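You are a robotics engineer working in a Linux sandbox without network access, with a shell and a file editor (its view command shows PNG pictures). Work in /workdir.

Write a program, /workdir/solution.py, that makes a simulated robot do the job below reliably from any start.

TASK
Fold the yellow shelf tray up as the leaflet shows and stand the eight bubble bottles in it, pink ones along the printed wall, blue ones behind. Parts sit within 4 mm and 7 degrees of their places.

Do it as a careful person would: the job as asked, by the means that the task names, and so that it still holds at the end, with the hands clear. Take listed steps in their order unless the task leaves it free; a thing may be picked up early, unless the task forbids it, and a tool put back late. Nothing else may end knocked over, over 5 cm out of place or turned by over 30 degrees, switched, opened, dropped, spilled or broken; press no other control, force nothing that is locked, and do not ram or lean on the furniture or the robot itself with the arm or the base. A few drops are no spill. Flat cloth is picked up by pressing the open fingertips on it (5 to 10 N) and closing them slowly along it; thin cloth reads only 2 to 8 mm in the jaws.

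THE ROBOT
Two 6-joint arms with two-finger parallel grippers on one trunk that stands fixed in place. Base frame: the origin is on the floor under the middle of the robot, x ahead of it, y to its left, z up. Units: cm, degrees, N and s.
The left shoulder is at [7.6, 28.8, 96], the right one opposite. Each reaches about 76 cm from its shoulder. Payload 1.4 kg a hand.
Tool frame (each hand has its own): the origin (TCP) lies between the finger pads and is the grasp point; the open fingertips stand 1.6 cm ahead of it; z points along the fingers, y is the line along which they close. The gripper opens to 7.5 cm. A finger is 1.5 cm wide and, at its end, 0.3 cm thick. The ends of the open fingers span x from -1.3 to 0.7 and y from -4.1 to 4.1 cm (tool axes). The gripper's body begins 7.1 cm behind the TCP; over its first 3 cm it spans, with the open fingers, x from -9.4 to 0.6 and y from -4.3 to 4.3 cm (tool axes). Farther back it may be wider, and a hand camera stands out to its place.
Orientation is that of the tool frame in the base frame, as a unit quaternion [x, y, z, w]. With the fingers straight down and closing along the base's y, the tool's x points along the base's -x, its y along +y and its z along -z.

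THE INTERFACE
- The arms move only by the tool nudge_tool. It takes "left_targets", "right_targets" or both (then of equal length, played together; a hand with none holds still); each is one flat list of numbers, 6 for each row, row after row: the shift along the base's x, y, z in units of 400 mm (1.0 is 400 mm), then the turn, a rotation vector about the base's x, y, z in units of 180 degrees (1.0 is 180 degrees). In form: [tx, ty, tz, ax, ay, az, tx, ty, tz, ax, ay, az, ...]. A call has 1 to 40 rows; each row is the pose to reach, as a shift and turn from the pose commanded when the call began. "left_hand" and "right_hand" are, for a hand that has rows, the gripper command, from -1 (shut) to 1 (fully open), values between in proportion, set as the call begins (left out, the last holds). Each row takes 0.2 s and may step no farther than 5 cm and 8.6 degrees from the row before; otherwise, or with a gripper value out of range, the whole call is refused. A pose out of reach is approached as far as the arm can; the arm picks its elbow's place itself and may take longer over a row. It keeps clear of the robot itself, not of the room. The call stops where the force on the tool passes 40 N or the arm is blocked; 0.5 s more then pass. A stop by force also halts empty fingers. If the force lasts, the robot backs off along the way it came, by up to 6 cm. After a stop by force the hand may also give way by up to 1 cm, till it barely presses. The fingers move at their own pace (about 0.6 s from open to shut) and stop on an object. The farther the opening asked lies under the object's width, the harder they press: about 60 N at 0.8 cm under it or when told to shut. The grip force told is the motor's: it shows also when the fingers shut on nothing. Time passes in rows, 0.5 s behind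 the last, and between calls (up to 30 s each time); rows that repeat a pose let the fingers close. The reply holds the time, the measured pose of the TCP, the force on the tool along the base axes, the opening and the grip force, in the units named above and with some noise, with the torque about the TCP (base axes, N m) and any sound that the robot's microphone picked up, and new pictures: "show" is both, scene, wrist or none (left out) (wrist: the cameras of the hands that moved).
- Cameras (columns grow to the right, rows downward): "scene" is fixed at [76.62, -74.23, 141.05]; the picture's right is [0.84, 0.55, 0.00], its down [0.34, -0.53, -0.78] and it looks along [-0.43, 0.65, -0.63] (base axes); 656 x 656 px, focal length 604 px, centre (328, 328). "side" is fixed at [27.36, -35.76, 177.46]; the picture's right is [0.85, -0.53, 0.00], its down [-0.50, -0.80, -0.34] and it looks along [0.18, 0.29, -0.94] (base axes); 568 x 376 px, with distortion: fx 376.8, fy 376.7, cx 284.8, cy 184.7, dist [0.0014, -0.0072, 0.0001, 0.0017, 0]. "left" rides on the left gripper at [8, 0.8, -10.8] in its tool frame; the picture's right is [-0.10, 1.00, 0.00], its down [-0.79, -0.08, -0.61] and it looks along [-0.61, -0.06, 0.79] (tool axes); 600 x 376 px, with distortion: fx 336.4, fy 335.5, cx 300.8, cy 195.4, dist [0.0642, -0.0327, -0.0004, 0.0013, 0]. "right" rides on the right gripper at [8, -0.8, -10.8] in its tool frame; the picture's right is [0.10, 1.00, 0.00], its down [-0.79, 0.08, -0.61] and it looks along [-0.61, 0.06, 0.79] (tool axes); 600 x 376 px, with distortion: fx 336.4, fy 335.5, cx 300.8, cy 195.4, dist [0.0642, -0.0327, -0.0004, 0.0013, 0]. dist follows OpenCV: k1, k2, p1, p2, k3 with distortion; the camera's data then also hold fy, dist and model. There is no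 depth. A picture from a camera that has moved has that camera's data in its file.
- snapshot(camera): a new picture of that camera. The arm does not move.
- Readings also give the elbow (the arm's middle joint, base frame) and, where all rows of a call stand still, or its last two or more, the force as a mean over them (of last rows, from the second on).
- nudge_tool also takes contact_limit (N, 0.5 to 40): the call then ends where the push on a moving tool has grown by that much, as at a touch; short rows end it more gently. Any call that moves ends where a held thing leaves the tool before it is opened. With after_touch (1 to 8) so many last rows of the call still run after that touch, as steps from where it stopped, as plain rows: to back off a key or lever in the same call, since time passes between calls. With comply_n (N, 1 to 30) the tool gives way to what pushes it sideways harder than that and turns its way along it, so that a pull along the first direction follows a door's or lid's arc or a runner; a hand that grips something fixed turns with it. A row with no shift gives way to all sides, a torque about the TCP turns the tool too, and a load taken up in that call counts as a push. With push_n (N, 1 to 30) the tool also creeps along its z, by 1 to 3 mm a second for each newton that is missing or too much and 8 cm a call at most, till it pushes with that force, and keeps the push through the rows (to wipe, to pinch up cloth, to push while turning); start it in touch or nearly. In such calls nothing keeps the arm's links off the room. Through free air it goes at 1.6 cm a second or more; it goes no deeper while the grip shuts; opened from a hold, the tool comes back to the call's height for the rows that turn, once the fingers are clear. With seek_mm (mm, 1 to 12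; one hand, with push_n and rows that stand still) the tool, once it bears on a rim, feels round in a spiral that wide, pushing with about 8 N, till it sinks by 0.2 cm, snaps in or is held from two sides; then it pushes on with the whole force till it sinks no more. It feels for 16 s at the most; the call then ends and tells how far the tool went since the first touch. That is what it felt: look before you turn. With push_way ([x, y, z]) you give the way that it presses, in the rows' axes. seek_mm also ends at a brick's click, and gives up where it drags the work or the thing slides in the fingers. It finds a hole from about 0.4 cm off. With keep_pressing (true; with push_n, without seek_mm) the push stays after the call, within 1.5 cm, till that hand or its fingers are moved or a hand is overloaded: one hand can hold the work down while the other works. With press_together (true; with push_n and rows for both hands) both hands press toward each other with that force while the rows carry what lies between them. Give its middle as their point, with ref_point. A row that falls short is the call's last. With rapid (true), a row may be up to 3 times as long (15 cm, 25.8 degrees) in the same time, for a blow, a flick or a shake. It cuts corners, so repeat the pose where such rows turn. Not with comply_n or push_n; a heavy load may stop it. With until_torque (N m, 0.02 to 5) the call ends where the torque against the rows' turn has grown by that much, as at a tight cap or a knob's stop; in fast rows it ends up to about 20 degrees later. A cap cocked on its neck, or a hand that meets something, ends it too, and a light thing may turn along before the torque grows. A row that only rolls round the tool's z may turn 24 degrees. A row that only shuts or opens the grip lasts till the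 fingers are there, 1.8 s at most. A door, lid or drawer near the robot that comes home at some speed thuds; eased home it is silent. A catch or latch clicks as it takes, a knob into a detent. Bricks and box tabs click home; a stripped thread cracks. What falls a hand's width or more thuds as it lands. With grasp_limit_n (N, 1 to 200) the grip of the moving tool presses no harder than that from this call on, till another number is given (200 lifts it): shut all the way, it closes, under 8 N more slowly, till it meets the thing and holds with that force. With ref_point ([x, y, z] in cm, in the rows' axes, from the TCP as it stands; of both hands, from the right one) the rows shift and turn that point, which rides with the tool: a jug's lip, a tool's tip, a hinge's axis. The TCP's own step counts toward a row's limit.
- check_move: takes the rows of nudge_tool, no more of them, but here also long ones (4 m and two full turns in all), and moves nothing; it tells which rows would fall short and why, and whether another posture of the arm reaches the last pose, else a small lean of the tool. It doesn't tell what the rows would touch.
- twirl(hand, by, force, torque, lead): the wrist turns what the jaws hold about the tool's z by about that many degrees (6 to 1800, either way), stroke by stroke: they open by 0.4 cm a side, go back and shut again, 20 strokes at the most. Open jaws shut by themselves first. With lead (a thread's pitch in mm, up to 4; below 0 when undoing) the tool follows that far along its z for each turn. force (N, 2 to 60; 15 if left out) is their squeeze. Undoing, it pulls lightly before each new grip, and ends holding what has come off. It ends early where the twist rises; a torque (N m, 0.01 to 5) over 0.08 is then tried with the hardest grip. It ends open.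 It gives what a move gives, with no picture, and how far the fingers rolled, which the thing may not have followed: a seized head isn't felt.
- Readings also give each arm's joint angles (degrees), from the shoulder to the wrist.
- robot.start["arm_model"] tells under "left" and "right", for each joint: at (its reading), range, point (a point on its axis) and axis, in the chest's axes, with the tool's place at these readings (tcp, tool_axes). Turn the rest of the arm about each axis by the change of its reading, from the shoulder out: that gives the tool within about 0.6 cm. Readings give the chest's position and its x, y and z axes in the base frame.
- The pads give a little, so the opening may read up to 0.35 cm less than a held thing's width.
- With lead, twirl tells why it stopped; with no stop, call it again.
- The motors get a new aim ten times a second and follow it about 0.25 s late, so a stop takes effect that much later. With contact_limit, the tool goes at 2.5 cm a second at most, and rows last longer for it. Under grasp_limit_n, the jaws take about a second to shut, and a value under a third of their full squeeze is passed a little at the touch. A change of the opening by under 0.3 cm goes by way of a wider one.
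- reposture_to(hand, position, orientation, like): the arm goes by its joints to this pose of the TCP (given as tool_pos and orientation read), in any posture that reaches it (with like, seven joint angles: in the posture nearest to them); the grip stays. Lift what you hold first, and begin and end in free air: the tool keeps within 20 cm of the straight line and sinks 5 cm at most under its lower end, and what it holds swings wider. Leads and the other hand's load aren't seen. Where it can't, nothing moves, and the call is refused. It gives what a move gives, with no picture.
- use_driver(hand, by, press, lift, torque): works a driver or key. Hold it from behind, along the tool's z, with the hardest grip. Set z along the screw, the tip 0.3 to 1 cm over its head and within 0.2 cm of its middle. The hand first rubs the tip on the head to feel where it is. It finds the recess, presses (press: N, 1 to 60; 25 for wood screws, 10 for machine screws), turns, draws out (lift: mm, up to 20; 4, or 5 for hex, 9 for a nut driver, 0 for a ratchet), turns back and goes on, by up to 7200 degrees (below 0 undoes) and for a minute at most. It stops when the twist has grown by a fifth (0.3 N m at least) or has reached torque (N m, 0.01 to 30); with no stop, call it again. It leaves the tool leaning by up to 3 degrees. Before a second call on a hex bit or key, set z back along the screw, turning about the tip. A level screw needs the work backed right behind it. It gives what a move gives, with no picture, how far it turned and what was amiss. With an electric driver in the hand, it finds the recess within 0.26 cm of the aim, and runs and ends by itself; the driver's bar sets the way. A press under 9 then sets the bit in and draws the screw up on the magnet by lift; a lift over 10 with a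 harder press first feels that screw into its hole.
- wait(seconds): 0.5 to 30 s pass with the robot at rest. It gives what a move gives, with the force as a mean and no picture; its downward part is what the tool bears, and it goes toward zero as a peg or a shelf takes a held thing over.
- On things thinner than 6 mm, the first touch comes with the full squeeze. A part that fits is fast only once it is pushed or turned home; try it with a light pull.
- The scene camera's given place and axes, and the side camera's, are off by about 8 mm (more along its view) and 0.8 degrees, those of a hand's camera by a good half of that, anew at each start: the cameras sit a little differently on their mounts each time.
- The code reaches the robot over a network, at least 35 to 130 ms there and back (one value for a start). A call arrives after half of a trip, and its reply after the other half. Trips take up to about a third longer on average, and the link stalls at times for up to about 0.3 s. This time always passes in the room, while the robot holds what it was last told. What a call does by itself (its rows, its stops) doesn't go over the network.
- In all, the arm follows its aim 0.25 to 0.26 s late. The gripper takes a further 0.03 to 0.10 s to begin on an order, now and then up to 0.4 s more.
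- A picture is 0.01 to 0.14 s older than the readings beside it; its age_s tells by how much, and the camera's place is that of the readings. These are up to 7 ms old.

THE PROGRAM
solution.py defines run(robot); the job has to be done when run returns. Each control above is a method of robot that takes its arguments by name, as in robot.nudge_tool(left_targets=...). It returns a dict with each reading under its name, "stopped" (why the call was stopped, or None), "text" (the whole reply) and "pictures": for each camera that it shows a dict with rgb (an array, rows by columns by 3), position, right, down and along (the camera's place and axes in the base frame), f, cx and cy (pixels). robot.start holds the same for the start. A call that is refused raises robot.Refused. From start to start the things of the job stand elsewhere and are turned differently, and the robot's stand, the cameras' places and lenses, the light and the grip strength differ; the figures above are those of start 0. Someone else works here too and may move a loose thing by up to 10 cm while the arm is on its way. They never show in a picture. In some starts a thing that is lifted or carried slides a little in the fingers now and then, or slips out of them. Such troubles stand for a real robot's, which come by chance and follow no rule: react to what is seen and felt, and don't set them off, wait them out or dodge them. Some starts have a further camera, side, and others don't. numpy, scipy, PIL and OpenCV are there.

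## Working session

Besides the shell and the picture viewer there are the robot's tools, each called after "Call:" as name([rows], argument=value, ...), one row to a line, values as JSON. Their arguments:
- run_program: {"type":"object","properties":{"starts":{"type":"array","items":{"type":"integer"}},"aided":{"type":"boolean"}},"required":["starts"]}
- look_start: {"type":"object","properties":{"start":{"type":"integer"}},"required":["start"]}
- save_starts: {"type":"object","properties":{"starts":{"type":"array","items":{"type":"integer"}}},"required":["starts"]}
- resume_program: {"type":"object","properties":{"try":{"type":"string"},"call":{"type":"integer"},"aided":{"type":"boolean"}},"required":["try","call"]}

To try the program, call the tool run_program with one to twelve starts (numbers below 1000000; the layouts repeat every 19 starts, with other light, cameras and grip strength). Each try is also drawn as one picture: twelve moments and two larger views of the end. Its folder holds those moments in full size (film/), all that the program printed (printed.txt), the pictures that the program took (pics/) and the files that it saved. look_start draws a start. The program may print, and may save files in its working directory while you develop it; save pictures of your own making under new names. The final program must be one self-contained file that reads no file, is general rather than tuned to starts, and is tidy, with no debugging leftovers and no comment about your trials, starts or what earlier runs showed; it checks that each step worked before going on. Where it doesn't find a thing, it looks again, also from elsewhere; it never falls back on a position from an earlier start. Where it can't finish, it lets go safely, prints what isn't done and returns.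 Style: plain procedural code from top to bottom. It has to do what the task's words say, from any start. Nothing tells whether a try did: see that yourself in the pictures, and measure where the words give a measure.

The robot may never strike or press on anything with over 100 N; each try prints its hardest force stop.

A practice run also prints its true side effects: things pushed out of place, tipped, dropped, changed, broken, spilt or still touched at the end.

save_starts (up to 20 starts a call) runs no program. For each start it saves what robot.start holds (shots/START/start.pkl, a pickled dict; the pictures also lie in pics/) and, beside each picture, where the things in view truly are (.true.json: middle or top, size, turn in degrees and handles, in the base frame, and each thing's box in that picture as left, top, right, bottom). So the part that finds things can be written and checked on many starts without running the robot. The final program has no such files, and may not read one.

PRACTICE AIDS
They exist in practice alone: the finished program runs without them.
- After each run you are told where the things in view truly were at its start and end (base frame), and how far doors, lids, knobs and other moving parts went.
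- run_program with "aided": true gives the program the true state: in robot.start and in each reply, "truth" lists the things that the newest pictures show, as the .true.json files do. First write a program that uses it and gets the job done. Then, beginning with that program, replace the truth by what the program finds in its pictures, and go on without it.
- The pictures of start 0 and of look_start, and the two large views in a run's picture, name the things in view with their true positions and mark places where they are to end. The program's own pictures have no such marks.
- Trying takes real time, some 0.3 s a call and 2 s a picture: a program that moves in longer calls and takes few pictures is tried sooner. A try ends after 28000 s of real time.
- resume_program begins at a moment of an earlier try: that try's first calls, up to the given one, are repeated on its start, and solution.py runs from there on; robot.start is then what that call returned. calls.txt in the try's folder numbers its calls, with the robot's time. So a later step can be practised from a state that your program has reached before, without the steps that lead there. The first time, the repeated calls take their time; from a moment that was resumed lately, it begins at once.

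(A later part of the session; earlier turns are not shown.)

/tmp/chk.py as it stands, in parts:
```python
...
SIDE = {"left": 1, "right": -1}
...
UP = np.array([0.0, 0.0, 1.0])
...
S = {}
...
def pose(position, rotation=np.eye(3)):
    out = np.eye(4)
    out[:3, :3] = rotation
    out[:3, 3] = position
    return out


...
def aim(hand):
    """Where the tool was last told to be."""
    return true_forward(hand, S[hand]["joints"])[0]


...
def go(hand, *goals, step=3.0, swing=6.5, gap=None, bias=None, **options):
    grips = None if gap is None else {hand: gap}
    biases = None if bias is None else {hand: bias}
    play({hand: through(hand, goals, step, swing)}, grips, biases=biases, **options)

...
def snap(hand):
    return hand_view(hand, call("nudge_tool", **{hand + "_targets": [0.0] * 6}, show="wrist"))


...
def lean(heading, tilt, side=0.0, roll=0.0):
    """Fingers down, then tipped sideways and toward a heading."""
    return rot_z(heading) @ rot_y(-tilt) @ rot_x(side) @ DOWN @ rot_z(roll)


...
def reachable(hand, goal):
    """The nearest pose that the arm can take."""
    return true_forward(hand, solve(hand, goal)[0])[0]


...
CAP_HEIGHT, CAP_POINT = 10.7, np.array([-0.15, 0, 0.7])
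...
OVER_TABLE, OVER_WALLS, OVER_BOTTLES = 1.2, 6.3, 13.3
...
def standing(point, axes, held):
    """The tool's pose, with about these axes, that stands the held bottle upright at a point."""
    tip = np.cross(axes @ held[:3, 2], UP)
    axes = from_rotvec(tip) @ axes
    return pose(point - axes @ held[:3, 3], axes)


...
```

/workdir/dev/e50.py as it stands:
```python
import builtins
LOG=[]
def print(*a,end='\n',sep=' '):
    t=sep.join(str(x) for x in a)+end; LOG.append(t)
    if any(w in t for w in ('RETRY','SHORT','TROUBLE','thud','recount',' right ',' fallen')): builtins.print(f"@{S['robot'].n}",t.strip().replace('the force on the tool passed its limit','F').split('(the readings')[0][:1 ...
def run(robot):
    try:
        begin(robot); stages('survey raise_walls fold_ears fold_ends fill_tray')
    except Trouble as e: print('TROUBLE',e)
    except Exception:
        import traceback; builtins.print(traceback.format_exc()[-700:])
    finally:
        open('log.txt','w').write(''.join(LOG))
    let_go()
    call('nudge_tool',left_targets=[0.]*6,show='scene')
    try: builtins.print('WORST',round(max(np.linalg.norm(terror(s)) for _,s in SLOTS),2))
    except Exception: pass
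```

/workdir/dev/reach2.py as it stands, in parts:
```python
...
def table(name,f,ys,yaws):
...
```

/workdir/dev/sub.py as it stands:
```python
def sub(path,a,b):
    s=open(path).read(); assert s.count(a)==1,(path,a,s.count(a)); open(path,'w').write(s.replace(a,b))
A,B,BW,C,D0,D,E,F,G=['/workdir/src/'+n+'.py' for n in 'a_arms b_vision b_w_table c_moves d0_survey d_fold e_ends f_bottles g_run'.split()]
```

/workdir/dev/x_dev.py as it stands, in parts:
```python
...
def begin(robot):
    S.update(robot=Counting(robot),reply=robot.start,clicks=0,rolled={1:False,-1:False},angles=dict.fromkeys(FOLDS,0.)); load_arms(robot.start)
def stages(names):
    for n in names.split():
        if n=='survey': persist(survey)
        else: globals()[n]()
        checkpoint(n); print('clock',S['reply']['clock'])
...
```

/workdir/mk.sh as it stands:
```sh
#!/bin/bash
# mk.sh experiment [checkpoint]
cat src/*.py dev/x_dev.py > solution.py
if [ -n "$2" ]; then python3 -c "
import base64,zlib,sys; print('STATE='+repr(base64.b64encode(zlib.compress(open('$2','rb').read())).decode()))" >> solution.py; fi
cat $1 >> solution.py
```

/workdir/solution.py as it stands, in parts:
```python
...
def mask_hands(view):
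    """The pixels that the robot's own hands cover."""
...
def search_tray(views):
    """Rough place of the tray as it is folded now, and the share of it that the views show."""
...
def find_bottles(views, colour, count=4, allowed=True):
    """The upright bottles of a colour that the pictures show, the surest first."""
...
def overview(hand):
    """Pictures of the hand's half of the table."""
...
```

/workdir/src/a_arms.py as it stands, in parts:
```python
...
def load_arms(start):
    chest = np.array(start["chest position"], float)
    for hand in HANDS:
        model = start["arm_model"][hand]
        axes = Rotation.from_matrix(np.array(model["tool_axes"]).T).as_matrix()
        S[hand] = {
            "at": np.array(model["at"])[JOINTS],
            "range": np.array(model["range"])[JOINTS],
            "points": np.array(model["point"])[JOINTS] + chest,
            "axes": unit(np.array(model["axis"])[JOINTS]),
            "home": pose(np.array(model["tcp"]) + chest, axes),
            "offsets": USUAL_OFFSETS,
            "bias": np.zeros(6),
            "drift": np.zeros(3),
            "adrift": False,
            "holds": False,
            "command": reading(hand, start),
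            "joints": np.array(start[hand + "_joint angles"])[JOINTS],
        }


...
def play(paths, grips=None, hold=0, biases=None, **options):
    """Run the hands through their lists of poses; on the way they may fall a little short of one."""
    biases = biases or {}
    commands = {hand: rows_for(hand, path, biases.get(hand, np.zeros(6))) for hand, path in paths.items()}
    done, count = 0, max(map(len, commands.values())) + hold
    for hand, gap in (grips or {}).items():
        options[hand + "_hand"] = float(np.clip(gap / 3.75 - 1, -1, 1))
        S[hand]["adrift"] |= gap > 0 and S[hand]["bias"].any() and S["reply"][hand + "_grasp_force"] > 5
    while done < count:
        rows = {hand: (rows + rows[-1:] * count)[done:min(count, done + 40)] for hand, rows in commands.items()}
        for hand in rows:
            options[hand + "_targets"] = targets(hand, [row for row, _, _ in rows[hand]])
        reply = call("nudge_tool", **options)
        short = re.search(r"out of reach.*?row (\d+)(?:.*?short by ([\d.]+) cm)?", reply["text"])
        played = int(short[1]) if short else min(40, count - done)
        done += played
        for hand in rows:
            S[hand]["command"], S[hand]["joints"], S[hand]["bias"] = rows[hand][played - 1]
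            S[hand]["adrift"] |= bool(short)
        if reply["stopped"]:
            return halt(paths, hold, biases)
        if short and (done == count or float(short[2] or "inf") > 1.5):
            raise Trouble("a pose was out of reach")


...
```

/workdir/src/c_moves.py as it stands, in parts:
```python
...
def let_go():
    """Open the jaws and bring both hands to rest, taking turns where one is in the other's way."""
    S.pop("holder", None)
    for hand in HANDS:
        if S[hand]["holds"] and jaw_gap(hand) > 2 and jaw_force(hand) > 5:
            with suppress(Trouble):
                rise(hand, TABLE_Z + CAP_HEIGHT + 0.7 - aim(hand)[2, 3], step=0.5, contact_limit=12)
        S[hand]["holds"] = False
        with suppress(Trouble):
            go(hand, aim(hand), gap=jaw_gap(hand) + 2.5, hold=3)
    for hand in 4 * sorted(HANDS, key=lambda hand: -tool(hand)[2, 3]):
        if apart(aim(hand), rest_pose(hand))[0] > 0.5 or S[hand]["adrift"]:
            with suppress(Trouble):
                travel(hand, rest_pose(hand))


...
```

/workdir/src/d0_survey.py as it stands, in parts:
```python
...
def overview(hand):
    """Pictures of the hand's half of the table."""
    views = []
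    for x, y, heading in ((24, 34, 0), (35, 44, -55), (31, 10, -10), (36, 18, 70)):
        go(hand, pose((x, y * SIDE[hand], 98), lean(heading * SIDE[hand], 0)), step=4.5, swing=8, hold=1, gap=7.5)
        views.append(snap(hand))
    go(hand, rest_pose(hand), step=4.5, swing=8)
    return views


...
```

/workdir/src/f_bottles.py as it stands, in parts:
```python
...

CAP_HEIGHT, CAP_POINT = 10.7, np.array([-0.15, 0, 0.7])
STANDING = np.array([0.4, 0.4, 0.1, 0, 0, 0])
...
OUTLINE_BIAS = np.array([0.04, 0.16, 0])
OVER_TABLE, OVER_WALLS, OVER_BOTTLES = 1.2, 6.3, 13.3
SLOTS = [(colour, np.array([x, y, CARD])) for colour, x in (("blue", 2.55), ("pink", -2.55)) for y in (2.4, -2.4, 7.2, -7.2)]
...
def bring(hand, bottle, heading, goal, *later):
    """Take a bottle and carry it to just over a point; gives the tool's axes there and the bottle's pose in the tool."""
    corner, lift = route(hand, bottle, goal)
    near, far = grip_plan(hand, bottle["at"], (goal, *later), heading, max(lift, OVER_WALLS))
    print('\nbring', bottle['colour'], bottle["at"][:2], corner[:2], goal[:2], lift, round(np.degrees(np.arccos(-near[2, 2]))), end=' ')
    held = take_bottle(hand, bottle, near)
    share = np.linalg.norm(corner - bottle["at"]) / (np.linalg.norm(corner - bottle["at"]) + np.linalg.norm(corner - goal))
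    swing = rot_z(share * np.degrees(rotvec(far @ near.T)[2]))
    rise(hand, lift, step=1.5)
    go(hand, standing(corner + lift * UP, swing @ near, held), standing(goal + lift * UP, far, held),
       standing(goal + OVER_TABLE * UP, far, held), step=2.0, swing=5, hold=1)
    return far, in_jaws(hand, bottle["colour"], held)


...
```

```bash
cd /workdir && python3 - <<'EOF'
exec(open('dev/sub.py').read())
sub(F,"np.array([-0.15, 0, 0.7])","np.array([-0.15, 0, 0.35])")
sub(F,"OVER_TABLE, OVER_WALLS, OVER_BOTTLES = 1.2, 6.3, 13.3","OVER_TABLE, OVER_WALLS, OVER_BOTTLES = 1.0, 6.3, 13.3")
sub(F,"standing(goal + OVER_TABLE * UP, far, held), step=2.0, swing=5, hold=1)","standing(goal + OVER_TABLE * UP, far, held), step=1.4, swing=4, hold=1)")
sub(C,"TABLE_Z + CAP_HEIGHT + 0.7 - aim(hand)[2, 3]","TABLE_Z + CAP_HEIGHT + CAP_POINT[2] - aim(hand)[2, 3]")
sub(A,'float(short[2] or "inf") > 1.5','float(short[2] or "inf") > 4')
sub(A,'''            "adrift": False,
''','''            "overviews": 0,
            "adrift": False,
''')
sub(D0,'''    """Pictures of the hand's half of the table."""
    views = []
    for x, y, heading in ((24, 34, 0), (35, 44, -55), (31, 10, -10), (36, 18, 70)):
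        go(hand, pose((x, y * SIDE[hand], 98), lean(heading * SIDE[hand], 0)), step=4.5, swing=8, hold=1, gap=7.5)
        views.append(snap(hand))
''','''    """Pictures of the hand's half of the table, from other places than the time before."""
    views, shift = [], (0, 1, -1)[S[hand]["overviews"] % 3]
    S[hand]["overviews"] += 1
    for x, y, heading in ((24, 34, 0), (35, 44, -55), (31, 10, -10), (36, 18, 70)):
        goal = pose((x + 2 * abs(shift), (y - 4 * shift) * SIDE[hand], 98), lean((heading + 10 * shift) * SIDE[hand], 0))
        go(hand, reachable(hand, goal), step=4.5, swing=8, hold=1, gap=7.5)
        views.append(snap(hand))
''')
EOF
cat dev/x_dev.py | head -80; cat src/b_w_table.py | sed -n 50,164p
```

```text
import pickle, base64, zlib
np.set_printoptions(suppress=True,precision=2,linewidth=200)
class Counting:
    def __init__(s,r,n=0): s.r=r; s.n=n; s.start=r.start; s.Refused=r.Refused
    def __getattr__(s,k):
        f=getattr(s.r,k)
        def g(*a,**kw):
            s.n+=1; out=f(*a,**kw)
            if out.get('stopped') and not ('left the tool' in out['stopped']): print('\n  STOP call',s.n,out['stopped'])
            elif out.get('stopped'): print('\n  left-tool call',s.n,out['stopped'][:60],out['left_force'],out['right_force'])
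            if 'out of reach' in out['text']: print('\n  SHORT call',s.n,[l for l in out['text'].split('\n') if 'out of reach' in l])
            if 'heard' in out['text']: print('\n  SOUND call',s.n,[l for l in out['text'].split('\n') if 'heard' in l])
            return out
        return g
def checkpoint(name):
    d={k:v for k,v in S.items() if k not in('robot','reply')}; d['n']=S['robot'].n
    pickle.dump(d,open(f'ck_{name}.pkl','wb')); print('\ncheckpoint',name,'call',d['n'])
def restore(robot):
    S.update(pickle.loads(zlib.decompress(base64.b64decode(STATE)))); S['robot']=Counting(robot,S['n']); S['reply']=robot.start
    for h in HANDS: S[h]['offsets']=np.r_[S[h]['offsets'],0,0,0,0][:11]; S[h].setdefault('drift',np.zeros(3)); S[h].setdefault('adrift',False); S[h].setdefault('holds',False); S.setdefault('rolled',{1:False,-1:False})
def truth(r=None):
    r=r or S['reply']; o={}
    for t in r.get('truth',[]):
        if 'yellow' in t['name']:
            n=''.join(w[0] for w in t['name'].split()[3:])
            o[n or 'T']=t['now'] if n else (t['centre'],t['yaw'],t['tilt'])
    return o
KEYS={'fw':('wall',-1),'bw':('wall',1),'lfe':('ear',-1,1),'rfe':('ear',-1,-1),'lbe':('ear',1,1),'rbe':('ear',1,-1),'low':('outer',1),'row':('outer',-1),'lwt':('top',1),'rwt':('top',-1),'liw':('inner',1),'riw':('inner',-1)}
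LAST={}
def Ft(h): return np.array(S['reply'][h+'_force'])@tray()[:3,:3]
def note(tag,h,end=False,tip=None):
    t=truth(); ch=' '.join(f'{k}={v}' for k,v in t.items() if (LAST.get(k)!=v if k=='T' else abs(v-LAST.get(k,0))>.9)); LAST.update({k:v for k,v in t.items() if f'{k}=' in ch})
    print(f' [{tag} {ch} g{jaw_gap(h)}/{jaw_force(h):.0f} F'+','.join(f'{v:.0f}' for v in Ft(h))+(' H'+','.join(f'{v:.0f}' for v in Ft(OTHER[h])) if np.abs(S[OTHER[h]]['bias']).max()>0 else '')+(f' {where(h,tip)}' if tip is not None else '')+']',end='\n' if end else '')
def scene(h='left',show='scene'):
    call('nudge_tool',**{h+'_targets':[0.]*6},show=show)
OFF=np.array([.13,.96,1.1])
def tlook():
    scene(); t=truth()
    if 'T' in t: S['place']=np.array([*t['T'][0][:2],t['T'][1]+90])+OFF
    for k,v in t.items():
        if k!='T': S['angles'][KEYS[k]]=v
_track=track; NAME={v:k for k,v in KEYS.items()}
def track(views,spans=None):
    import copy
    if 'robot' not in S: return _track(views,spans)
    st=copy.deepcopy({k:v for k,v in S.items() if k not in('robot','reply')}); sup=_track(views,spans); t=truth()
    pickle.dump(([{k:v for k,v in w.items() if k not in('light','yellow','card','covered','blue','pink','red','bottle','shades')} for w in views],st,spans,{**LAST,**t}),open(f"v_{S['robot'].n}.pkl",'wb'))
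    print(f"\n look{S['robot'].n} {sup:.2f}",S['place'],('d',S['place']-[*t['T'][0][:2],t['T'][1]+90]) [1] if 'T' in t else '',' '.join(f"{NAME[k]}={v:.0f}/{t.get(NAME[k],'')}" for k,v in S['angles'].items() if k in (spans or [{}])[0] or abs(v-t.get(NAME[k],v))>4))
    return sup
def guard(f):
    def run(robot):
        try: f(robot)
        except Trouble as e: print('TROUBLE',e)
    return run
def keep(name,views):
    views=[{k:v for k,v in w.items() if k not in('light','yellow','card','covered','blue','pink','red','bottle','shades')} for w in views]
    pickle.dump((views,{k:v for k,v in S.items() if k not in('robot','reply')},truth()),open(f'v_{name}.pkl','wb'))
def adrift(h):
    S[h].update(bias=np.zeros(6),command=reading(h,S['reply']),adrift=True); S[h]['joints']=joints_now(h)
def full(h,tag):
    o={}; e='r' if h=='right' else 'l'
    print(' |',tag,[o.get(k) for k in(e+'ow',e+'wt',e+'iw')],jaw_gap(h),round(jaw_force(h)),Ft(h).round(0),where(h)[1:],end='')
    return o.get(e+'wt',0)
def btruth(tag,p,frame=None):
    c=[t for t in S['reply'].get('truth',[]) if 'bottle' in t['name']]
    if not c: return
    t=min(c,key=lambda t:np.linalg.norm(np.array(t['centre'][:2])-p[:2]))
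    mid=p+5.9*UP if frame is None else apply(frame,5.9*UP)
    print(f' <{tag}',mid-t['centre'],t['tilt'],end='> ')
def check(h,*goals):
    base=S[h]['command']; rows=[]; j=S[h]['joints']
    for g in goals:
        j,miss=solve(h,g); row=forward(h,j)[0]
        rows+=[float(v) for v in np.r_[(row[:3,3]-base[:3,3])/40,rotvec(row[:3,:3]@base[:3,:3].T)/np.pi]]
    return S['robot'].r.check_move(**{h+'_targets':rows})
def terror(slot):
    T=[t for t in S['reply'].get('truth',[]) if t['name']=='yellow shelf tray']; B=[t for t in S['reply'].get('truth',[]) if 'bottle' in t['name']]
    if not T or not B: return ''
    e=apply(inverse(tray_frame([*T[0]['centre'][:2],T[0]['yaw']+90])),np.array([b['centre'] for b in B]))[:,:2]-slot[:2]


def clearance(points):
    cells = (np.asarray(points)[..., :2] - GRID[0, 0, :2]) / CELL
    return sample(S["clearance"], cells[..., ::-1], 0)


def bottle_votes(view, colour, points, axis=UP):
    """How well a bottle with its base at each point agrees with a picture, from -1 to 1."""
    shares = []
    for name, heights in ((colour, (0.8, 2.5, 4.5, 6.5)), (CAP_COLOUR[colour], (10.5, 11.6))):
        image = np.where(cv2.dilate(view[name], np.ones((3, 3))) > VIVID, 1.0, view["bottle"] - 1)
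        shares.append(np.mean([seen_at(view, image, points + height * axis) for height in heights], 0))
    return 0.2 * np.sum(shares, 0) + 0.6 * np.min(shares, 0)


def bottle_outline(frame):
    """Points of the outline of a bottle posed in a camera's frame: places, tangents, outward ways, on the cap."""
    eye, rows = inverse(frame)[:3, 3], []
    facing = np.degrees(np.arctan2(eye[1], eye[0]))
    for radius, heights in ((BODY_RADIUS, np.linspace(1, 6, 8)), (CAP_RADIUS, (10.1, 10.7, 11.3))):
        grazing = np.degrees(np.arccos(min(1.0, radius / np.hypot(*eye[:2]))))
        for way in (rot_z(facing + side * grazing)[:, 0] for side in (1, -1)):
            rows += [[*(radius * way + height * UP), *UP, *way] for height in heights]
    for radius, height, end in ((2.0, 0.3, -1), (CAP_RADIUS, 9.62, -1), (CAP_RADIUS - 0.03, BOTTLE_HEIGHT - 0.03, 1)):
        side = 1 if (height - eye[2]) * end > 0 else -1
        for way in (side * rot_z(facing + angle)[:, 0] for angle in np.linspace(-55, 55, 7)):
            rows.append([*(radius * way + height * UP), *np.cross(UP, way), *(way + end * UP)])
    rows = np.array(rows)
    return rows[:, :3], rows[:, 3:6], rows[:, 6:], rows[:, 2] > 9


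def match_bottle(view, frame, colour, reach):
    """Pair the outline of a bottle posed in the camera's frame with the picture's."""
    points, tangents, outward, on_cap = bottle_outline(frame)
    pixels, normals = edge_normals(view, apply(frame, points), tangents @ frame[:3, :3].T, outward @ frame[:3, :3].T)
    offsets = np.arange(-reach, reach + 0.01, 0.5)

    def along(image, shift):
        return np.nan_to_num(sample(image, pixels[:, None] + (offsets + shift)[..., None] * normals[:, None]))

    def tint(shift):
        return np.where(on_cap[:, None], along(view[CAP_COLOUR[colour]], shift), along(view[colour], shift))

    step = np.linalg.norm([along(channel, -1) - along(channel, 1) for channel in view["shades"]], axis=0)
    vivid = np.maximum(tint(-3), tint(-0.5 * view["f"] / apply(frame, points)[:, 2:])) > 0.2
    score = (np.minimum(step, 0.3) + 0.2 * step) * np.clip(10 * (np.minimum(tint(-3), 0.3) - tint(3)), 0, 1) * vivid
    best = (score * (1 - 0.5 * np.abs(offsets) / (reach + 1))).argmax(1)
    found = pixels + offsets[best, None] * normals
    good = (score[np.arange(len(best)), best] > 0.08) & (sample(view["covered"], found + 2 * normals, 1) < 0.5)
    return points[good], found[good], normals[good]


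def fit_bottle(views, cameras, colour, frame, spread, reaches=(16, 10, 6, 4)):
    """Refine a bottle's pose, each shift and turn within its spread; also gives how many edge points agree."""
    def posed(z):
        return shifted(frame, z * spread, apply(frame, (0, 0, BOTTLE_HEIGHT - 1)))

    def errors(z):
        return np.concatenate([((project(view, apply(inverse(camera) @ posed(z), points)) - found) * normals).sum(1)
                               for view, camera, (points, found, normals) in zip(views, cameras, matches)])

    z = np.zeros(6)
    for reach in reaches:
        matches = [match_bottle(view, inverse(camera) @ posed(z), colour, reach) for view, camera in zip(views, cameras)]
        z = least_squares(lambda z: np.r_[soften(errors(z) / max(1.5, reach / 3)), z], z, max_nfev=8).x
    return posed(z), (np.abs(errors(z)) < 2.5).sum()


def find_bottles(views, colour, count=4, allowed=True):
    """The upright bottles of a colour that the pictures show, the surest first."""
    votes = ndimage.gaussian_filter(sum(bottle_votes(view, colour, GRID) for view in views), 1.5) * allowed
    bottles = []
    while len(bottles) < count and votes.max() > 0.3:
        point = GRID.reshape(-1, 3)[votes.argmax()]
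        showing = [view for view in views if bottle_votes(view, colour, point[None])[0] > 0]
        cameras = [hand_camera(view) for view in showing]
        frame, agreeing = fit_bottle(showing, cameras, colour, pose(point), np.array([2, 2, 0.1, 0, 0, 0]))
        new = all(np.linalg.norm(frame[:2, 3] - bottle["at"][:2]) > 3 for bottle in bottles)
        if new and agreeing >= (14 if len(showing) < 2 else 28):
            bottles.append({"colour": colour, "at": np.array([*frame[:2, 3], TABLE_Z]), 'dbg': (votes.max(), agreeing, len(showing))})
        votes[np.linalg.norm(GRID - point, axis=-1) < 4] = 0
    return bottles


def mask_cylinder(mask, view, frame, radius, heights):
    """Mark the pixels of a cylinder posed in the camera's frame."""
    rings = apply(frame, [rot_z(angle) @ (radius, 0, z) for angle in range(0, 360, 30) for z in heights])
    if rings[:, 2].min() > 3:
        cv2.fillConvexPoly(mask, cv2.convexHull(project(view, rings).astype(np.int32)), 1)


def find_fallen(views, colour):
    """The pose of a bottle of a colour that lies or leans among the known ones, if the pictures show one."""
    views = [dict(view, covered=view["covered"].copy()) for view in views]
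    for view, bottle in product(views, S["bottles"]):
        mask_cylinder(view["covered"], view, inverse(hand_camera(view)) @ pose(bottle["at"]), BODY_RADIUS + 0.3, (0, 11))
    best = (0.5, None)
    for slope in (90, 70, 55, 40, 25):
        height = BODY_RADIUS * np.sin(np.radians(slope)) + 4 * np.cos(np.radians(slope))
        propped = outside_box(GRID, S["place"], WALL_HINGE, END_HINGE) < 5
        middles = GRID[(S["clearance"] > 0.5) & (propped | (slope == 90))] + height * UP
        middles = middles[sum(seen_at(view, np.sign(view[colour] - VIVID), middles) for view in views) > 0]
        for heading in range(0, 360, 12) if len(middles) else ():
            axes = rot_z(heading) @ rot_y(slope)
            bases = middles - 4 * axes[:, 2]
            votes = sum(bottle_votes(view, colour, bases, axes[:, 2]) for view in views)
            if votes.max() > best[0]:
                best = (votes.max(), pose(bases[votes > votes.max() - 0.05].mean(0), axes))
    if best[1] is None:
        return None
    spread = np.array([1.5, 1.5, 0.6, 0.15, 0.15, 0.2])
    frame, agreeing = fit_bottle(views, [hand_camera(view) for view in views], colour, best[1], spread)
    print(' fallen', best[0], agreeing, apply(frame, 5.9 * UP), frame[:3, 2])
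    return frame if agreeing >= 20 else None
```

```bash
cd /workdir && sed -n 80,120p dev/x_dev.py; cat > dev/e59.py <<'EOF'
exec(open('/dev/null').read()) if 0 else None
EOF
python3 - <<'EOF'
s=open('/workdir/dev/e50.py').read()
s=s.replace("begin(robot); stages('survey raise_walls fold_ears fold_ends fill_tray')","""begin(robot); stages('survey')
        for k in range(2):
            views=overview('left')+overview('right')
            found=find_bottles(views,'blue')+find_bottles(views,'pink')
            errs=[min(np.linalg.norm(b['at']-o['at']) for o in S['bottles']) for b in found]
            place,score=search_tray([dict(v,covered=mask_hands(v)) for v in views])
            builtins.print('variant',k+1,len(S['bottles']),len(found),round(max(errs),2),round(score,2),(place-S['place']).round(1))
        stages('raise_walls fold_ears fold_ends fill_tray')""")
open('/workdir/dev/e59.py','w').write(s)
EOF
./mk.sh dev/e59.py && python3 -c "import ast;ast.parse(open('/workdir/solution.py').read())"
```

```text
    e=apply(inverse(tray_frame([*T[0]['centre'][:2],T[0]['yaw']+90])),np.array([b['centre'] for b in B]))[:,:2]-slot[:2]
    return e[np.linalg.norm(e,axis=1).argmin()]
def begin(robot):
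    S.update(robot=Counting(robot),reply=robot.start,clicks=0,rolled={1:False,-1:False},angles=dict.fromkeys(FOLDS,0.)); load_arms(robot.start)
def stages(names):
    for n in names.split():
        if n=='survey': persist(survey)
        else: globals()[n]()
        checkpoint(n); print('clock',S['reply']['clock'])
def dump(tag,view,*more):
    import copy
    if 'robot' not in S: return
    st=copy.deepcopy({k:v for k,v in S.items() if k not in('robot','reply')})
    pickle.dump(([{k:v for k,v in w.items() if k not in('light','yellow','card','covered','blue','pink','red','bottle','shades')} for w in (view if isinstance(view,list) else [view])],st,more,S['reply'].get('truth')),open(f"{tag}_{S['robot'].n}.pkl",'wb'))
```

Call:
run_program(starts=[212,213,214,215,216,217,218,219,220,221], aided=true)

```text
start 212: the program ran to its end; ended at 1724 s after 982 calls; force stops 0; side effects: none; picture: runs/132_start212/film.png
truly, at the start (base frame, cm): yellow shelf tray middle [48.2, -2.2, 74.1], turned -77.0 degrees; small bubble bottle middle [36.2, 14.2, 79.9], turned -18.0 degrees; small bubble bottle middle [38.0, -37.0, 79.9], turned 26.0 degrees; small bubble bottle middle [38.5, 32.1, 79.9], turned 40.0 degrees; small bubble bottle middle [42.4, -44.9, 79.9], turned -51.0 degrees; small bubble bottle middle [57.8, -27.6, 79.9], turned 142.0 degrees; small bubble bottle middle [42.7, 24.4, 79.9], turned 94.0 degrees; small bubble bottle middle [55.4, -50.1, 79.9], turned 110.0 degrees; small bubble bottle middle [64.5, 28.2, 79.9], turned 104.0 degrees; yellow shelf tray right front ear middle [43.5, -16.2, 74.1], turned to 0.0 degrees (shut 90.0, open 0.0); yellow shelf tray left front ear middle [37.8, 8.2, 74.1], turned to -0.0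 degrees (shut 90.0, open 0.0); yellow shelf tray right inner wall middle [52.4, -20.3, 74.1], turned to -0.0 degrees (shut 90.0, open 0.0); yellow shelf tray right wall top middle [51.8, -17.6, 74.1], turned to -0.0 degrees (shut 90.0, open 0.0); yellow shelf tray right outer wall middle [51.2, -14.9, 74.1], turned to 0.0 degrees (shut 90.0, open 0.0); yellow shelf tray front wall middle [40.5, -4.0, 74.1], turned to -0.0 degrees (shut 90.0, open 0.0); yellow shelf tray left wall top middle [44.7, 13.1, 74.1], turned to -0.0 degrees (shut 90.0, open 0.0)
truly, at the end (base frame, cm): yellow shelf tray middle [42.2, 2.4, 74.1], turned -90.0 degrees; small bubble bottle middle [44.8, 9.6, 80.2], turned 10.0 degrees; small bubble bottle middle [44.8, -0.1, 80.2], turned 40.0 degrees; small bubble bottle middle [44.9, 4.9, 80.2], turned 37.0 degrees; small bubble bottle middle [44.8, -4.8, 80.2], turned -27.0 degrees; small bubble bottle middle [39.7, -0.2, 80.2], turned 141.0 degrees; small bubble bottle middle [39.8, 9.6, 80.2], turned 103.0 degrees; small bubble bottle middle [39.8, -4.8, 80.2], turned 135.0 degrees; small bubble bottle middle [39.8, 4.8, 80.2], turned 105.0 degrees; yellow shelf tray left wall top middle [42.2, 12.6, 79.0], turned to 92.7 degrees (shut 90.0, open 0.0); yellow shelf tray left front ear middle [39.0, 12.6, 76.5], turned to 89.4 degrees (shut 90.0, open 0.0); yellow shelf tray left outer wall middle [42.2, 13.0, 76.6], turned to 89.4 degrees (shut 90.0, open 0.0); yellow shelf tray left inner wall middle [42.2, 12.2, 76.6], turned to 86.4 degrees (shut 90.0, open 0.0); yellow shelf tray left back ear middle [45.4, 12.6, 76.6], turned to 89.4 degrees (shut 90.0, open 0.0); yellow shelf tray right wall top middle [42.2, -7.8, 79.0], turned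 to 93.1 degrees (shut 90.0, open 0.0); yellow shelf tray right front ear middle [39.1, -7.8, 76.5], turned to 89.4 degrees (shut 90.0, open 0.0)
truly, parts that move: yellow shelf tray right front ear turns from 90 (shut) to 0 (open) degrees: 0 at the start, -6.3 to 147.4 on the way, 89.4 at the end; yellow shelf tray left front ear turns from 90 (shut) to 0 (open) degrees: -0 at the start, -17.7 to 148.5 on the way, 89.4 at the end; yellow shelf tray right inner wall turns from 90 (shut) to 0 (open) degrees: -0 at the start, -0 to 110.2 on the way, 86.1 at the end; yellow shelf tray right wall top turns from 90 (shut) to 0 (open) degrees: -0 at the start, -0 to 98.5 on the way, 93.1 at the end; yellow shelf tray right outer wall turns from 90 (shut) to 0 (open) degrees: 0 at the start, 0 to 90.5 on the way, 89.4 at the end; yellow shelf tray front wall turns from 90 (shut) to 0 (open) degrees: -0 at the start, -0 to 144.4 on the way, 88.8 at the end; yellow shelf tray left wall top turns from 90 (shut) to 0 (open) degrees: -0 at the start, -0 to 98.7 on the way, 92.7 at the end; yellow shelf tray left inner wall turns from 90 (shut) to 0 (open) degrees: -0 at the start, -0 to 109 on the way, 86.4 at the end
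variant 1 8 8 0.29 1.05 [-0.1 -0.3 -0.7]
variant 2 8 7 0.18 1.05 [-0.1 -0.3 -0.7]
WORST 0.21

start 213: the program ran to its end; ended at 1583 s after 915 calls; force stops 0; side effects: none; picture: runs/132_start213/film.png
truly, at the start (base frame, cm): yellow shelf tray middle [48.9, 7.8, 74.1], turned -65.0 degrees; small bubble bottle middle [36.8, 36.1, 79.9], turned 3.0 degrees; small bubble bottle middle [40.0, -19.9, 79.9], turned 102.0 degrees; small bubble bottle middle [40.9, 49.3, 79.9], turned 117.0 degrees; small bubble bottle middle [44.9, -38.5, 79.9], turned 76.0 degrees; small bubble bottle middle [52.0, -22.8, 79.9], turned -81.0 degrees; small bubble bottle middle [58.7, 30.4, 79.9], turned 2.0 degrees; small bubble bottle middle [57.6, -32.4, 79.9], turned -15.0 degrees; small bubble bottle middle [62.1, 38.5, 79.9], turned 36.0 degrees; yellow shelf tray left inner wall middle [41.0, 24.6, 74.1], turned to -0.0 degrees (shut 90.0, open 0.0); yellow shelf tray left wall top middle [42.2, 22.1, 74.1], turned to -0.0 degrees (shut 90.0, open 0.0); yellow shelf tray left outer wall middle [43.4, 19.6, 74.1], turned to 0.0 degrees (shut 90.0, open 0.0); yellow shelf tray left back ear middle [50.6, 22.4, 74.1], turned to 0.0 degrees (shut 90.0, open 0.0); yellow shelf tray left front ear middle [36.5, 15.9, 74.1], turned to -0.0 degrees (shut 90.0, open 0.0)
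truly, at the end (base frame, cm): yellow shelf tray middle [42.2, 2.5, 74.1], turned -90.0 degrees; small bubble bottle middle [45.0, 5.0, 80.2], turned -8.0 degrees; small bubble bottle middle [45.1, 0.0, 80.2], turned 85.0 degrees; small bubble bottle middle [44.7, 9.5, 80.2], turned 88.0 degrees; small bubble bottle middle [44.9, -4.6, 80.2], turned 91.0 degrees; small bubble bottle middle [39.8, -4.9, 80.2], turned -88.0 degrees; small bubble bottle middle [39.8, 5.0, 80.2], turned 1.0 degrees; small bubble bottle middle [39.9, 0.0, 80.2], turned -10.0 degrees; small bubble bottle middle [39.8, 9.6, 80.2], turned 27.0 degrees; yellow shelf tray left wall top middle [42.2, 12.7, 79.0], turned to 92.4 degrees (shut 90.0, open 0.0); yellow shelf tray left front ear middle [39.0, 12.7, 76.5], turned to 89.4 degrees (shut 90.0, open 0.0); yellow shelf tray left outer wall middle [42.2, 13.0, 76.6], turned to 89.4 degrees (shut 90.0, open 0.0); yellow shelf tray left inner wall middle [42.2, 12.3, 76.6], turned to 86.7 degrees (shut 90.0, open 0.0); yellow shelf tray right wall top middle [42.3, -7.8, 79.1], turned to 87.9 degrees (shut 90.0, open 0.0); yellow shelf tray right front ear middle [39.1, -7.8, 76.5], turned to 89.4 degrees (shut 90.0, open 0.0); yellow shelf tray left back ear middle [45.4, 12.7, 76.6], turned to 89.4 degrees (shut 90.0, open 0.0)
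truly, parts that move: yellow shelf tray left inner wall turns from 90 (shut) to 0 (open) degrees: -0 at the start, -0 to 110.6 on the way, 86.7 at the end; yellow shelf tray left wall top turns from 90 (shut) to 0 (open) degrees: -0 at the start, -0 to 98.9 on the way, 92.4 at the end; yellow shelf tray left outer wall turns from 90 (shut) to 0 (open) degrees: 0 at the start, 0 to 90.5 on the way, 89.4 at the end; yellow shelf tray left back ear turns from 90 (shut) to 0 (open) degrees: 0 at the start, -23.3 to 140.1 on the way, 89.4 at the end; yellow shelf tray left front ear turns from 90 (shut) to 0 (open) degrees: -0 at the start, -18.2 to 147.6 on the way, 89.4 at the end; yellow shelf tray front wall turns from 90 (shut) to 0 (open) degrees: -0 at the start, -0 to 144.6 on the way, 88.4 at the end; yellow shelf tray right front ear turns from 90 (shut) to 0 (open) degrees: 0 at the start, -6.9 to 145 on the way, 89.4 at the end; yellow shelf tray back wall turns from 90 (shut) to 0 (open) degrees: -0 at the start, -0 to 146.5 on the way, 86.1 at the end
variant 1 8 7 0.28 1.04 [-0.2 -0.3 -0.9]
variant 2 8 8 0.22 1.03 [-0.2  0.2 -0.9]
WORST 0.36

start 214: the program ran to its end; ended at 1974 s after 1192 calls; force stops 1, the hardest at 40 N; side effects: none; picture: runs/132_start214/film.png
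truly, at the start (base frame, cm): yellow shelf tray middle [31.8, 4.7, 74.1], turned -99.0 degrees; small bubble bottle middle [20.5, 18.7, 79.9], turned 11.0 degrees; small bubble bottle middle [27.7, -31.1, 79.9], turned 19.0 degrees; small bubble bottle middle [42.5, 30.4, 79.9], turned 26.0 degrees; small bubble bottle middle [22.9, -41.5, 79.9], turned 67.0 degrees; small bubble bottle middle [35.6, -28.0, 79.9], turned -17.0 degrees; small bubble bottle middle [28.9, 32.7, 79.9], turned -12.0 degrees; small bubble bottle middle [50.2, -37.7, 79.9], turned 52.0 degrees; small bubble bottle middle [47.6, 39.1, 79.9], turned 43.0 degrees; yellow shelf tray left front ear middle [26.0, 18.3, 74.1], turned to -0.0 degrees (shut 90.0, open 0.0); yellow shelf tray left outer wall middle [33.8, 17.6, 74.1], turned to 0.0 degrees (shut 90.0, open 0.0); yellow shelf tray left wall top middle [34.2, 20.3, 74.1], turned to -0.0 degrees (shut 90.0, open 0.0); yellow shelf tray left inner wall middle [34.6, 23.0, 74.1], turned to -0.0 degrees (shut 90.0, open 0.0); yellow shelf tray front wall middle [24.0, 5.9, 74.1], turned to -0.0 degrees (shut 90.0, open 0.0); yellow shelf tray left back ear middle [41.4, 16.0, 74.1], turned to 0.0 degrees (shut 90.0, open 0.0); yellow shelf tray right inner wall middle [29.0, -13.6, 74.1], turned to -0.0 degrees (shut 90.0, open 0.0)
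truly, at the end (base frame, cm): yellow shelf tray middle [40.1, 1.9, 74.1], turned -91.0 degrees; small bubble bottle middle [42.6, 9.3, 80.2], turned 9.0 degrees; small bubble bottle middle [42.7, -0.5, 80.2], turned 24.0 degrees; small bubble bottle middle [42.8, 4.5, 80.2], turned 23.0 degrees; small bubble bottle middle [42.5, -5.2, 80.2], turned 82.0 degrees; small bubble bottle middle [37.6, -0.5, 80.2], turned -20.0 degrees; small bubble bottle middle [37.4, 4.5, 80.2], turned -20.0 degrees; small bubble bottle middle [37.6, -5.1, 80.2], turned 62.0 degrees; small bubble bottle middle [37.7, 9.2, 80.2], turned 29.0 degrees; yellow shelf tray left wall top middle [40.2, 12.2, 79.1], turned to 87.3 degrees (shut 90.0, open 0.0); yellow shelf tray left front ear middle [37.0, 12.2, 76.6], turned to 89.4 degrees (shut 90.0, open 0.0); yellow shelf tray left outer wall middle [40.2, 12.5, 76.6], turned to 89.4 degrees (shut 90.0, open 0.0); yellow shelf tray left inner wall middle [40.2, 11.8, 76.7], turned to 91.8 degrees (shut 90.0, open 0.0); yellow shelf tray right wall top middle [40.0, -8.3, 79.1], turned to 86.0 degrees (shut 90.0, open 0.0); yellow shelf tray left back ear middle [43.4, 12.1, 76.6], turned to 89.4 degrees (shut 90.0, open 0.0); yellow shelf tray right front ear middle [36.8, -8.2, 76.6], turned to 89.4 degrees (shut 90.0, open 0.0)
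truly, parts that move: yellow shelf tray left front ear turns from 90 (shut) to 0 (open) degrees: -0 at the start, -5.1 to 152.1 on the way, 89.4 at the end; yellow shelf tray left outer wall turns from 90 (shut) to 0 (open) degrees: 0 at the start, 0 to 90.6 on the way, 89.4 at the end; yellow shelf tray left wall top turns from 90 (shut) to 0 (open) degrees: -0 at the start, -0.1 to 98.1 on the way, 87.3 at the end; yellow shelf tray left inner wall turns from 90 (shut) to 0 (open) degrees: -0 at the start, -0 to 110.9 on the way, 91.8 at the end; yellow shelf tray front wall turns from 90 (shut) to 0 (open) degrees: -0 at the start, -0 to 143.9 on the way, 87.6 at the end; yellow shelf tray left back ear turns from 90 (shut) to 0 (open) degrees: 0 at the start, -5.7 to 146.1 on the way, 89.4 at the end; yellow shelf tray right inner wall turns from 90 (shut) to 0 (open) degrees: -0 at the start, -0 to 111.7 on the way, 93.2 at the end; yellow shelf tray right wall top turns from 90 (shut) to 0 (open) degrees: -0 at the start, -0 to 97.9 on the way, 86 at the end
variant 1 8 8 0.21 1.02 [ 0.  -0.2  1.1]
variant 2 8 8 0.31 1.0 [ 0.  -0.2 -0.4]
@227 RETRY begin_walls () stopped in row 8 (left hand): F at 40 N 
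WORST 0.3

start 215: the program ran to its end; ended at 1831 s after 1138 calls; force stops 0; side effects: none; picture: runs/132_start215/film.png
truly, at the start (base frame, cm): yellow shelf tray middle [41.6, -8.6, 74.1], turned -94.0 degrees; small bubble bottle middle [33.7, 24.2, 79.9], turned -27.0 degrees; small bubble bottle middle [31.3, -30.0, 79.9], turned 11.0 degrees; small bubble bottle middle [31.7, 32.2, 79.9], turned -132.0 degrees; small bubble bottle middle [32.2, -43.9, 79.9], turned -48.0 degrees; small bubble bottle middle [46.5, -34.3, 79.9], turned -44.0 degrees; small bubble bottle middle [56.8, 24.8, 79.9], turned 75.0 degrees; small bubble bottle middle [44.2, -43.7, 79.9], turned 5.0 degrees; small bubble bottle middle [43.2, 23.1, 79.9], turned 45.0 degrees; yellow shelf tray right front ear middle [32.9, -20.6, 74.1], turned to 0.0 degrees (shut 90.0, open 0.0); yellow shelf tray right outer wall middle [40.7, -21.6, 74.1], turned to 0.0 degrees (shut 90.0, open 0.0); yellow shelf tray right wall top middle [40.5, -24.4, 74.1], turned to -0.0 degrees (shut 90.0, open 0.0); yellow shelf tray right inner wall middle [40.3, -27.1, 74.1], turned to -0.0 degrees (shut 90.0, open 0.0); yellow shelf tray front wall middle [33.7, -8.0, 74.1], turned to -0.0 degrees (shut 90.0, open 0.0); yellow shelf tray right back ear middle [48.4, -21.7, 74.1], turned to -0.0 degrees (shut 90.0, open 0.0); yellow shelf tray back wall middle [49.5, -9.2, 74.1], turned to -0.0 degrees (shut 90.0, open 0.0)
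truly, at the end (base frame, cm): yellow shelf tray middle [42.0, 1.8, 74.1], turned -91.0 degrees; small bubble bottle middle [44.7, 4.3, 80.2], turned -16.0 degrees; small bubble bottle middle [44.6, -5.5, 80.2], turned 13.0 degrees; small bubble bottle middle [44.6, 9.1, 80.2], turned -139.0 degrees; small bubble bottle middle [44.7, -0.7, 80.2], turned -19.0 degrees; small bubble bottle middle [39.5, -0.7, 80.2], turned -37.0 degrees; small bubble bottle middle [39.8, 8.9, 80.2], turned 79.0 degrees; small bubble bottle middle [39.5, -5.4, 80.2], turned 26.0 degrees; small bubble bottle middle [39.5, 4.5, 80.2], turned 54.0 degrees; yellow shelf tray left wall top middle [42.1, 12.0, 79.0], turned to 92.6 degrees (shut 90.0, open 0.0); yellow shelf tray left front ear middle [39.0, 12.0, 76.5], turned to 89.4 degrees (shut 90.0, open 0.0); yellow shelf tray left outer wall middle [42.1, 12.3, 76.6], turned to 89.4 degrees (shut 90.0, open 0.0); yellow shelf tray left inner wall middle [42.1, 11.6, 76.6], turned to 86.5 degrees (shut 90.0, open 0.0); yellow shelf tray right wall top middle [41.9, -8.5, 79.0], turned to 92.4 degrees (shut 90.0, open 0.0); yellow shelf tray left back ear middle [45.3, 11.9, 76.6], turned to 89.4 degrees (shut 90.0, open 0.0); yellow shelf tray right front ear middle [38.7, -8.4, 76.5], turned to 89.4 degrees (shut 90.0, open 0.0)
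truly, parts that move: yellow shelf tray right front ear turns from 90 (shut) to 0 (open) degrees: 0 at the start, -17.7 to 152.4 on the way, 89.4 at the end; yellow shelf tray right outer wall turns from 90 (shut) to 0 (open) degrees: 0 at the start, 0 to 90.5 on the way, 89.4 at the end; yellow shelf tray right wall top turns from 90 (shut) to 0 (open) degrees: -0 at the start, -0 to 98.1 on the way, 92.4 at the end; yellow shelf tray right inner wall turns from 90 (shut) to 0 (open) degrees: -0 at the start, -0 to 109.6 on the way, 86.8 at the end; yellow shelf tray front wall turns from 90 (shut) to 0 (open) degrees: -0 at the start, -0 to 144.4 on the way, 88.3 at the end; yellow shelf tray right back ear turns from 90 (shut) to 0 (open) degrees: -0 at the start, -23.8 to 140.4 on the way, 89.4 at the end; yellow shelf tray back wall turns from 90 (shut) to 0 (open) degrees: -0 at the start, -0 to 146.7 on the way, 87.2 at the end; yellow shelf tray left inner wall turns from 90 (shut) to 0 (open) degrees: -0 at the start, -0 to 109.8 on the way, 86.5 at the end
variant 1 8 8 0.2 1.03 [ 0.1  0.1 -0.7]
variant 2 8 8 0.13 1.03 [ 0.1  0.1 -0.7]
WORST 0.27

start 216: the program ran to its end; ended at 1676 s after 1016 calls; force stops 0; side effects: none; picture: runs/132_start216/film.png
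truly, at the start (base frame, cm): yellow shelf tray middle [37.9, 13.0, 74.1], turned -66.0 degrees; small bubble bottle middle [26.8, 35.5, 79.9], turned 19.0 degrees; small bubble bottle middle [32.6, -17.4, 79.9], turned -2.0 degrees; small bubble bottle middle [34.9, 52.3, 79.9], turned 23.0 degrees; small bubble bottle middle [28.8, -27.5, 79.9], turned 76.0 degrees; small bubble bottle middle [45.3, -17.2, 79.9], turned -61.0 degrees; small bubble bottle middle [29.7, 42.5, 79.9], turned -13.0 degrees; small bubble bottle middle [49.4, -33.4, 79.9], turned 26.0 degrees; small bubble bottle middle [46.8, 42.5, 79.9], turned -63.0 degrees; yellow shelf tray left inner wall middle [30.3, 29.9, 74.1], turned to -0.0 degrees (shut 90.0, open 0.0); yellow shelf tray left wall top middle [31.5, 27.4, 74.1], turned to -0.0 degrees (shut 90.0, open 0.0); yellow shelf tray left outer wall middle [32.6, 24.8, 74.1], turned to 0.0 degrees (shut 90.0, open 0.0); yellow shelf tray left back ear middle [39.9, 27.6, 74.1], turned to 0.0 degrees (shut 90.0, open 0.0); yellow shelf tray left front ear middle [25.7, 21.3, 74.1], turned to -0.0 degrees (shut 90.0, open 0.0); yellow shelf tray back wall middle [45.1, 16.2, 74.1], turned to -0.0 degrees (shut 90.0, open 0.0); yellow shelf tray front wall middle [30.6, 9.8, 74.1], turned to -0.0 degrees (shut 90.0, open 0.0)
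truly, at the end (base frame, cm): yellow shelf tray middle [40.8, 1.8, 74.1], turned -90.0 degrees; small bubble bottle middle [43.4, 4.2, 80.2], turned 9.0 degrees; small bubble bottle middle [43.5, -0.8, 80.2], turned -27.0 degrees; small bubble bottle middle [43.5, 8.8, 80.2], turned -16.0 degrees; small bubble bottle middle [43.4, -5.5, 80.2], turned 71.0 degrees; small bubble bottle middle [38.2, -5.6, 80.2], turned -78.0 degrees; small bubble bottle middle [38.3, 9.0, 80.2], turned -42.0 degrees; small bubble bottle middle [38.4, -0.7, 80.2], turned 32.0 degrees; small bubble bottle middle [38.4, 4.2, 80.2], turned -82.0 degrees; yellow shelf tray left wall top middle [40.9, 12.0, 79.0], turned to 92.2 degrees (shut 90.0, open 0.0); yellow shelf tray left front ear middle [37.7, 12.0, 76.5], turned to 89.4 degrees (shut 90.0, open 0.0); yellow shelf tray left outer wall middle [40.9, 12.3, 76.6], turned to 89.4 degrees (shut 90.0, open 0.0); yellow shelf tray left inner wall middle [40.9, 11.6, 76.6], turned to 87.0 degrees (shut 90.0, open 0.0); yellow shelf tray right wall top middle [40.8, -8.5, 79.0], turned to 92.1 degrees (shut 90.0, open 0.0); yellow shelf tray right front ear middle [37.6, -8.4, 76.5], turned to 89.4 degrees (shut 90.0, open 0.0); yellow shelf tray left back ear middle [44.1, 12.0, 76.6], turned to 89.4 degrees (shut 90.0, open 0.0)
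truly, parts that move: yellow shelf tray left inner wall turns from 90 (shut) to 0 (open) degrees: -0 at the start, -0 to 109.9 on the way, 87 at the end; yellow shelf tray left wall top turns from 90 (shut) to 0 (open) degrees: -0 at the start, -0 to 98.3 on the way, 92.2 at the end; yellow shelf tray left outer wall turns from 90 (shut) to 0 (open) degrees: 0 at the start, 0 to 90.5 on the way, 89.4 at the end; yellow shelf tray left back ear turns from 90 (shut) to 0 (open) degrees: 0 at the start, -25.2 to 146.1 on the way, 89.4 at the end; yellow shelf tray left front ear turns from 90 (shut) to 0 (open) degrees: -0 at the start, -16.2 to 149.7 on the way, 89.4 at the end; yellow shelf tray back wall turns from 90 (shut) to 0 (open) degrees: -0 at the start, -0 to 147.2 on the way, 87 at the end; yellow shelf tray front wall turns from 90 (shut) to 0 (open) degrees: -0 at the start, -0 to 143.8 on the way, 88.5 at the end; yellow shelf tray right front ear turns from 90 (shut) to 0 (open) degrees: 0 at the start, -4.9 to 149.5 on the way, 89.4 at the end
variant 1 8 8 0.27 1.04 [-0.1 -0.  -0.1]
variant 2 8 8 0.21 1.04 [-0.1 -0.  -0.1]
@87 RETRY begin_walls () stopped in row 8 (left hand): the held thing left the tool; the commanded pose is now the measured one
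@123 recount {'blue': 0, 'pink': 0}
WORST 0.25

start 217: the program ran to its end; ended at 1549 s after 919 calls; force stops 0; side effects: none; picture: runs/132_start217/film.png
truly, at the start (base frame, cm): yellow shelf tray middle [46.4, 6.6, 74.1], turned -59.0 degrees; small bubble bottle middle [33.0, 31.6, 79.9], turned 6.0 degrees; small bubble bottle middle [31.6, -22.3, 79.9], turned -3.0 degrees; small bubble bottle middle [38.5, 44.4, 79.9], turned 45.0 degrees; small bubble bottle middle [39.1, -37.4, 79.9], turned 22.0 degrees; small bubble bottle middle [50.3, -22.1, 79.9], turned -1.0 degrees; small bubble bottle middle [55.3, 23.5, 79.9], turned 30.0 degrees; small bubble bottle middle [48.8, -37.5, 79.9], turned 111.0 degrees; small bubble bottle middle [46.1, 32.1, 79.9], turned -146.0 degrees; yellow shelf tray left outer wall middle [39.6, 17.7, 74.1], turned to 0.0 degrees (shut 90.0, open 0.0); yellow shelf tray left wall top middle [38.1, 20.1, 74.1], turned to -0.0 degrees (shut 90.0, open 0.0); yellow shelf tray left front ear middle [33.2, 13.3, 74.1], turned to -0.0 degrees (shut 90.0, open 0.0); yellow shelf tray left inner wall middle [36.7, 22.4, 74.1], turned to -0.0 degrees (shut 90.0, open 0.0); yellow shelf tray left back ear middle [46.4, 21.4, 74.1], turned to 0.0 degrees (shut 90.0, open 0.0); yellow shelf tray front wall middle [39.6, 2.5, 74.1], turned to -0.0 degrees (shut 90.0, open 0.0); yellow shelf tray back wall middle [53.1, 10.7, 74.1], turned to -0.0 degrees (shut 90.0, open 0.0)
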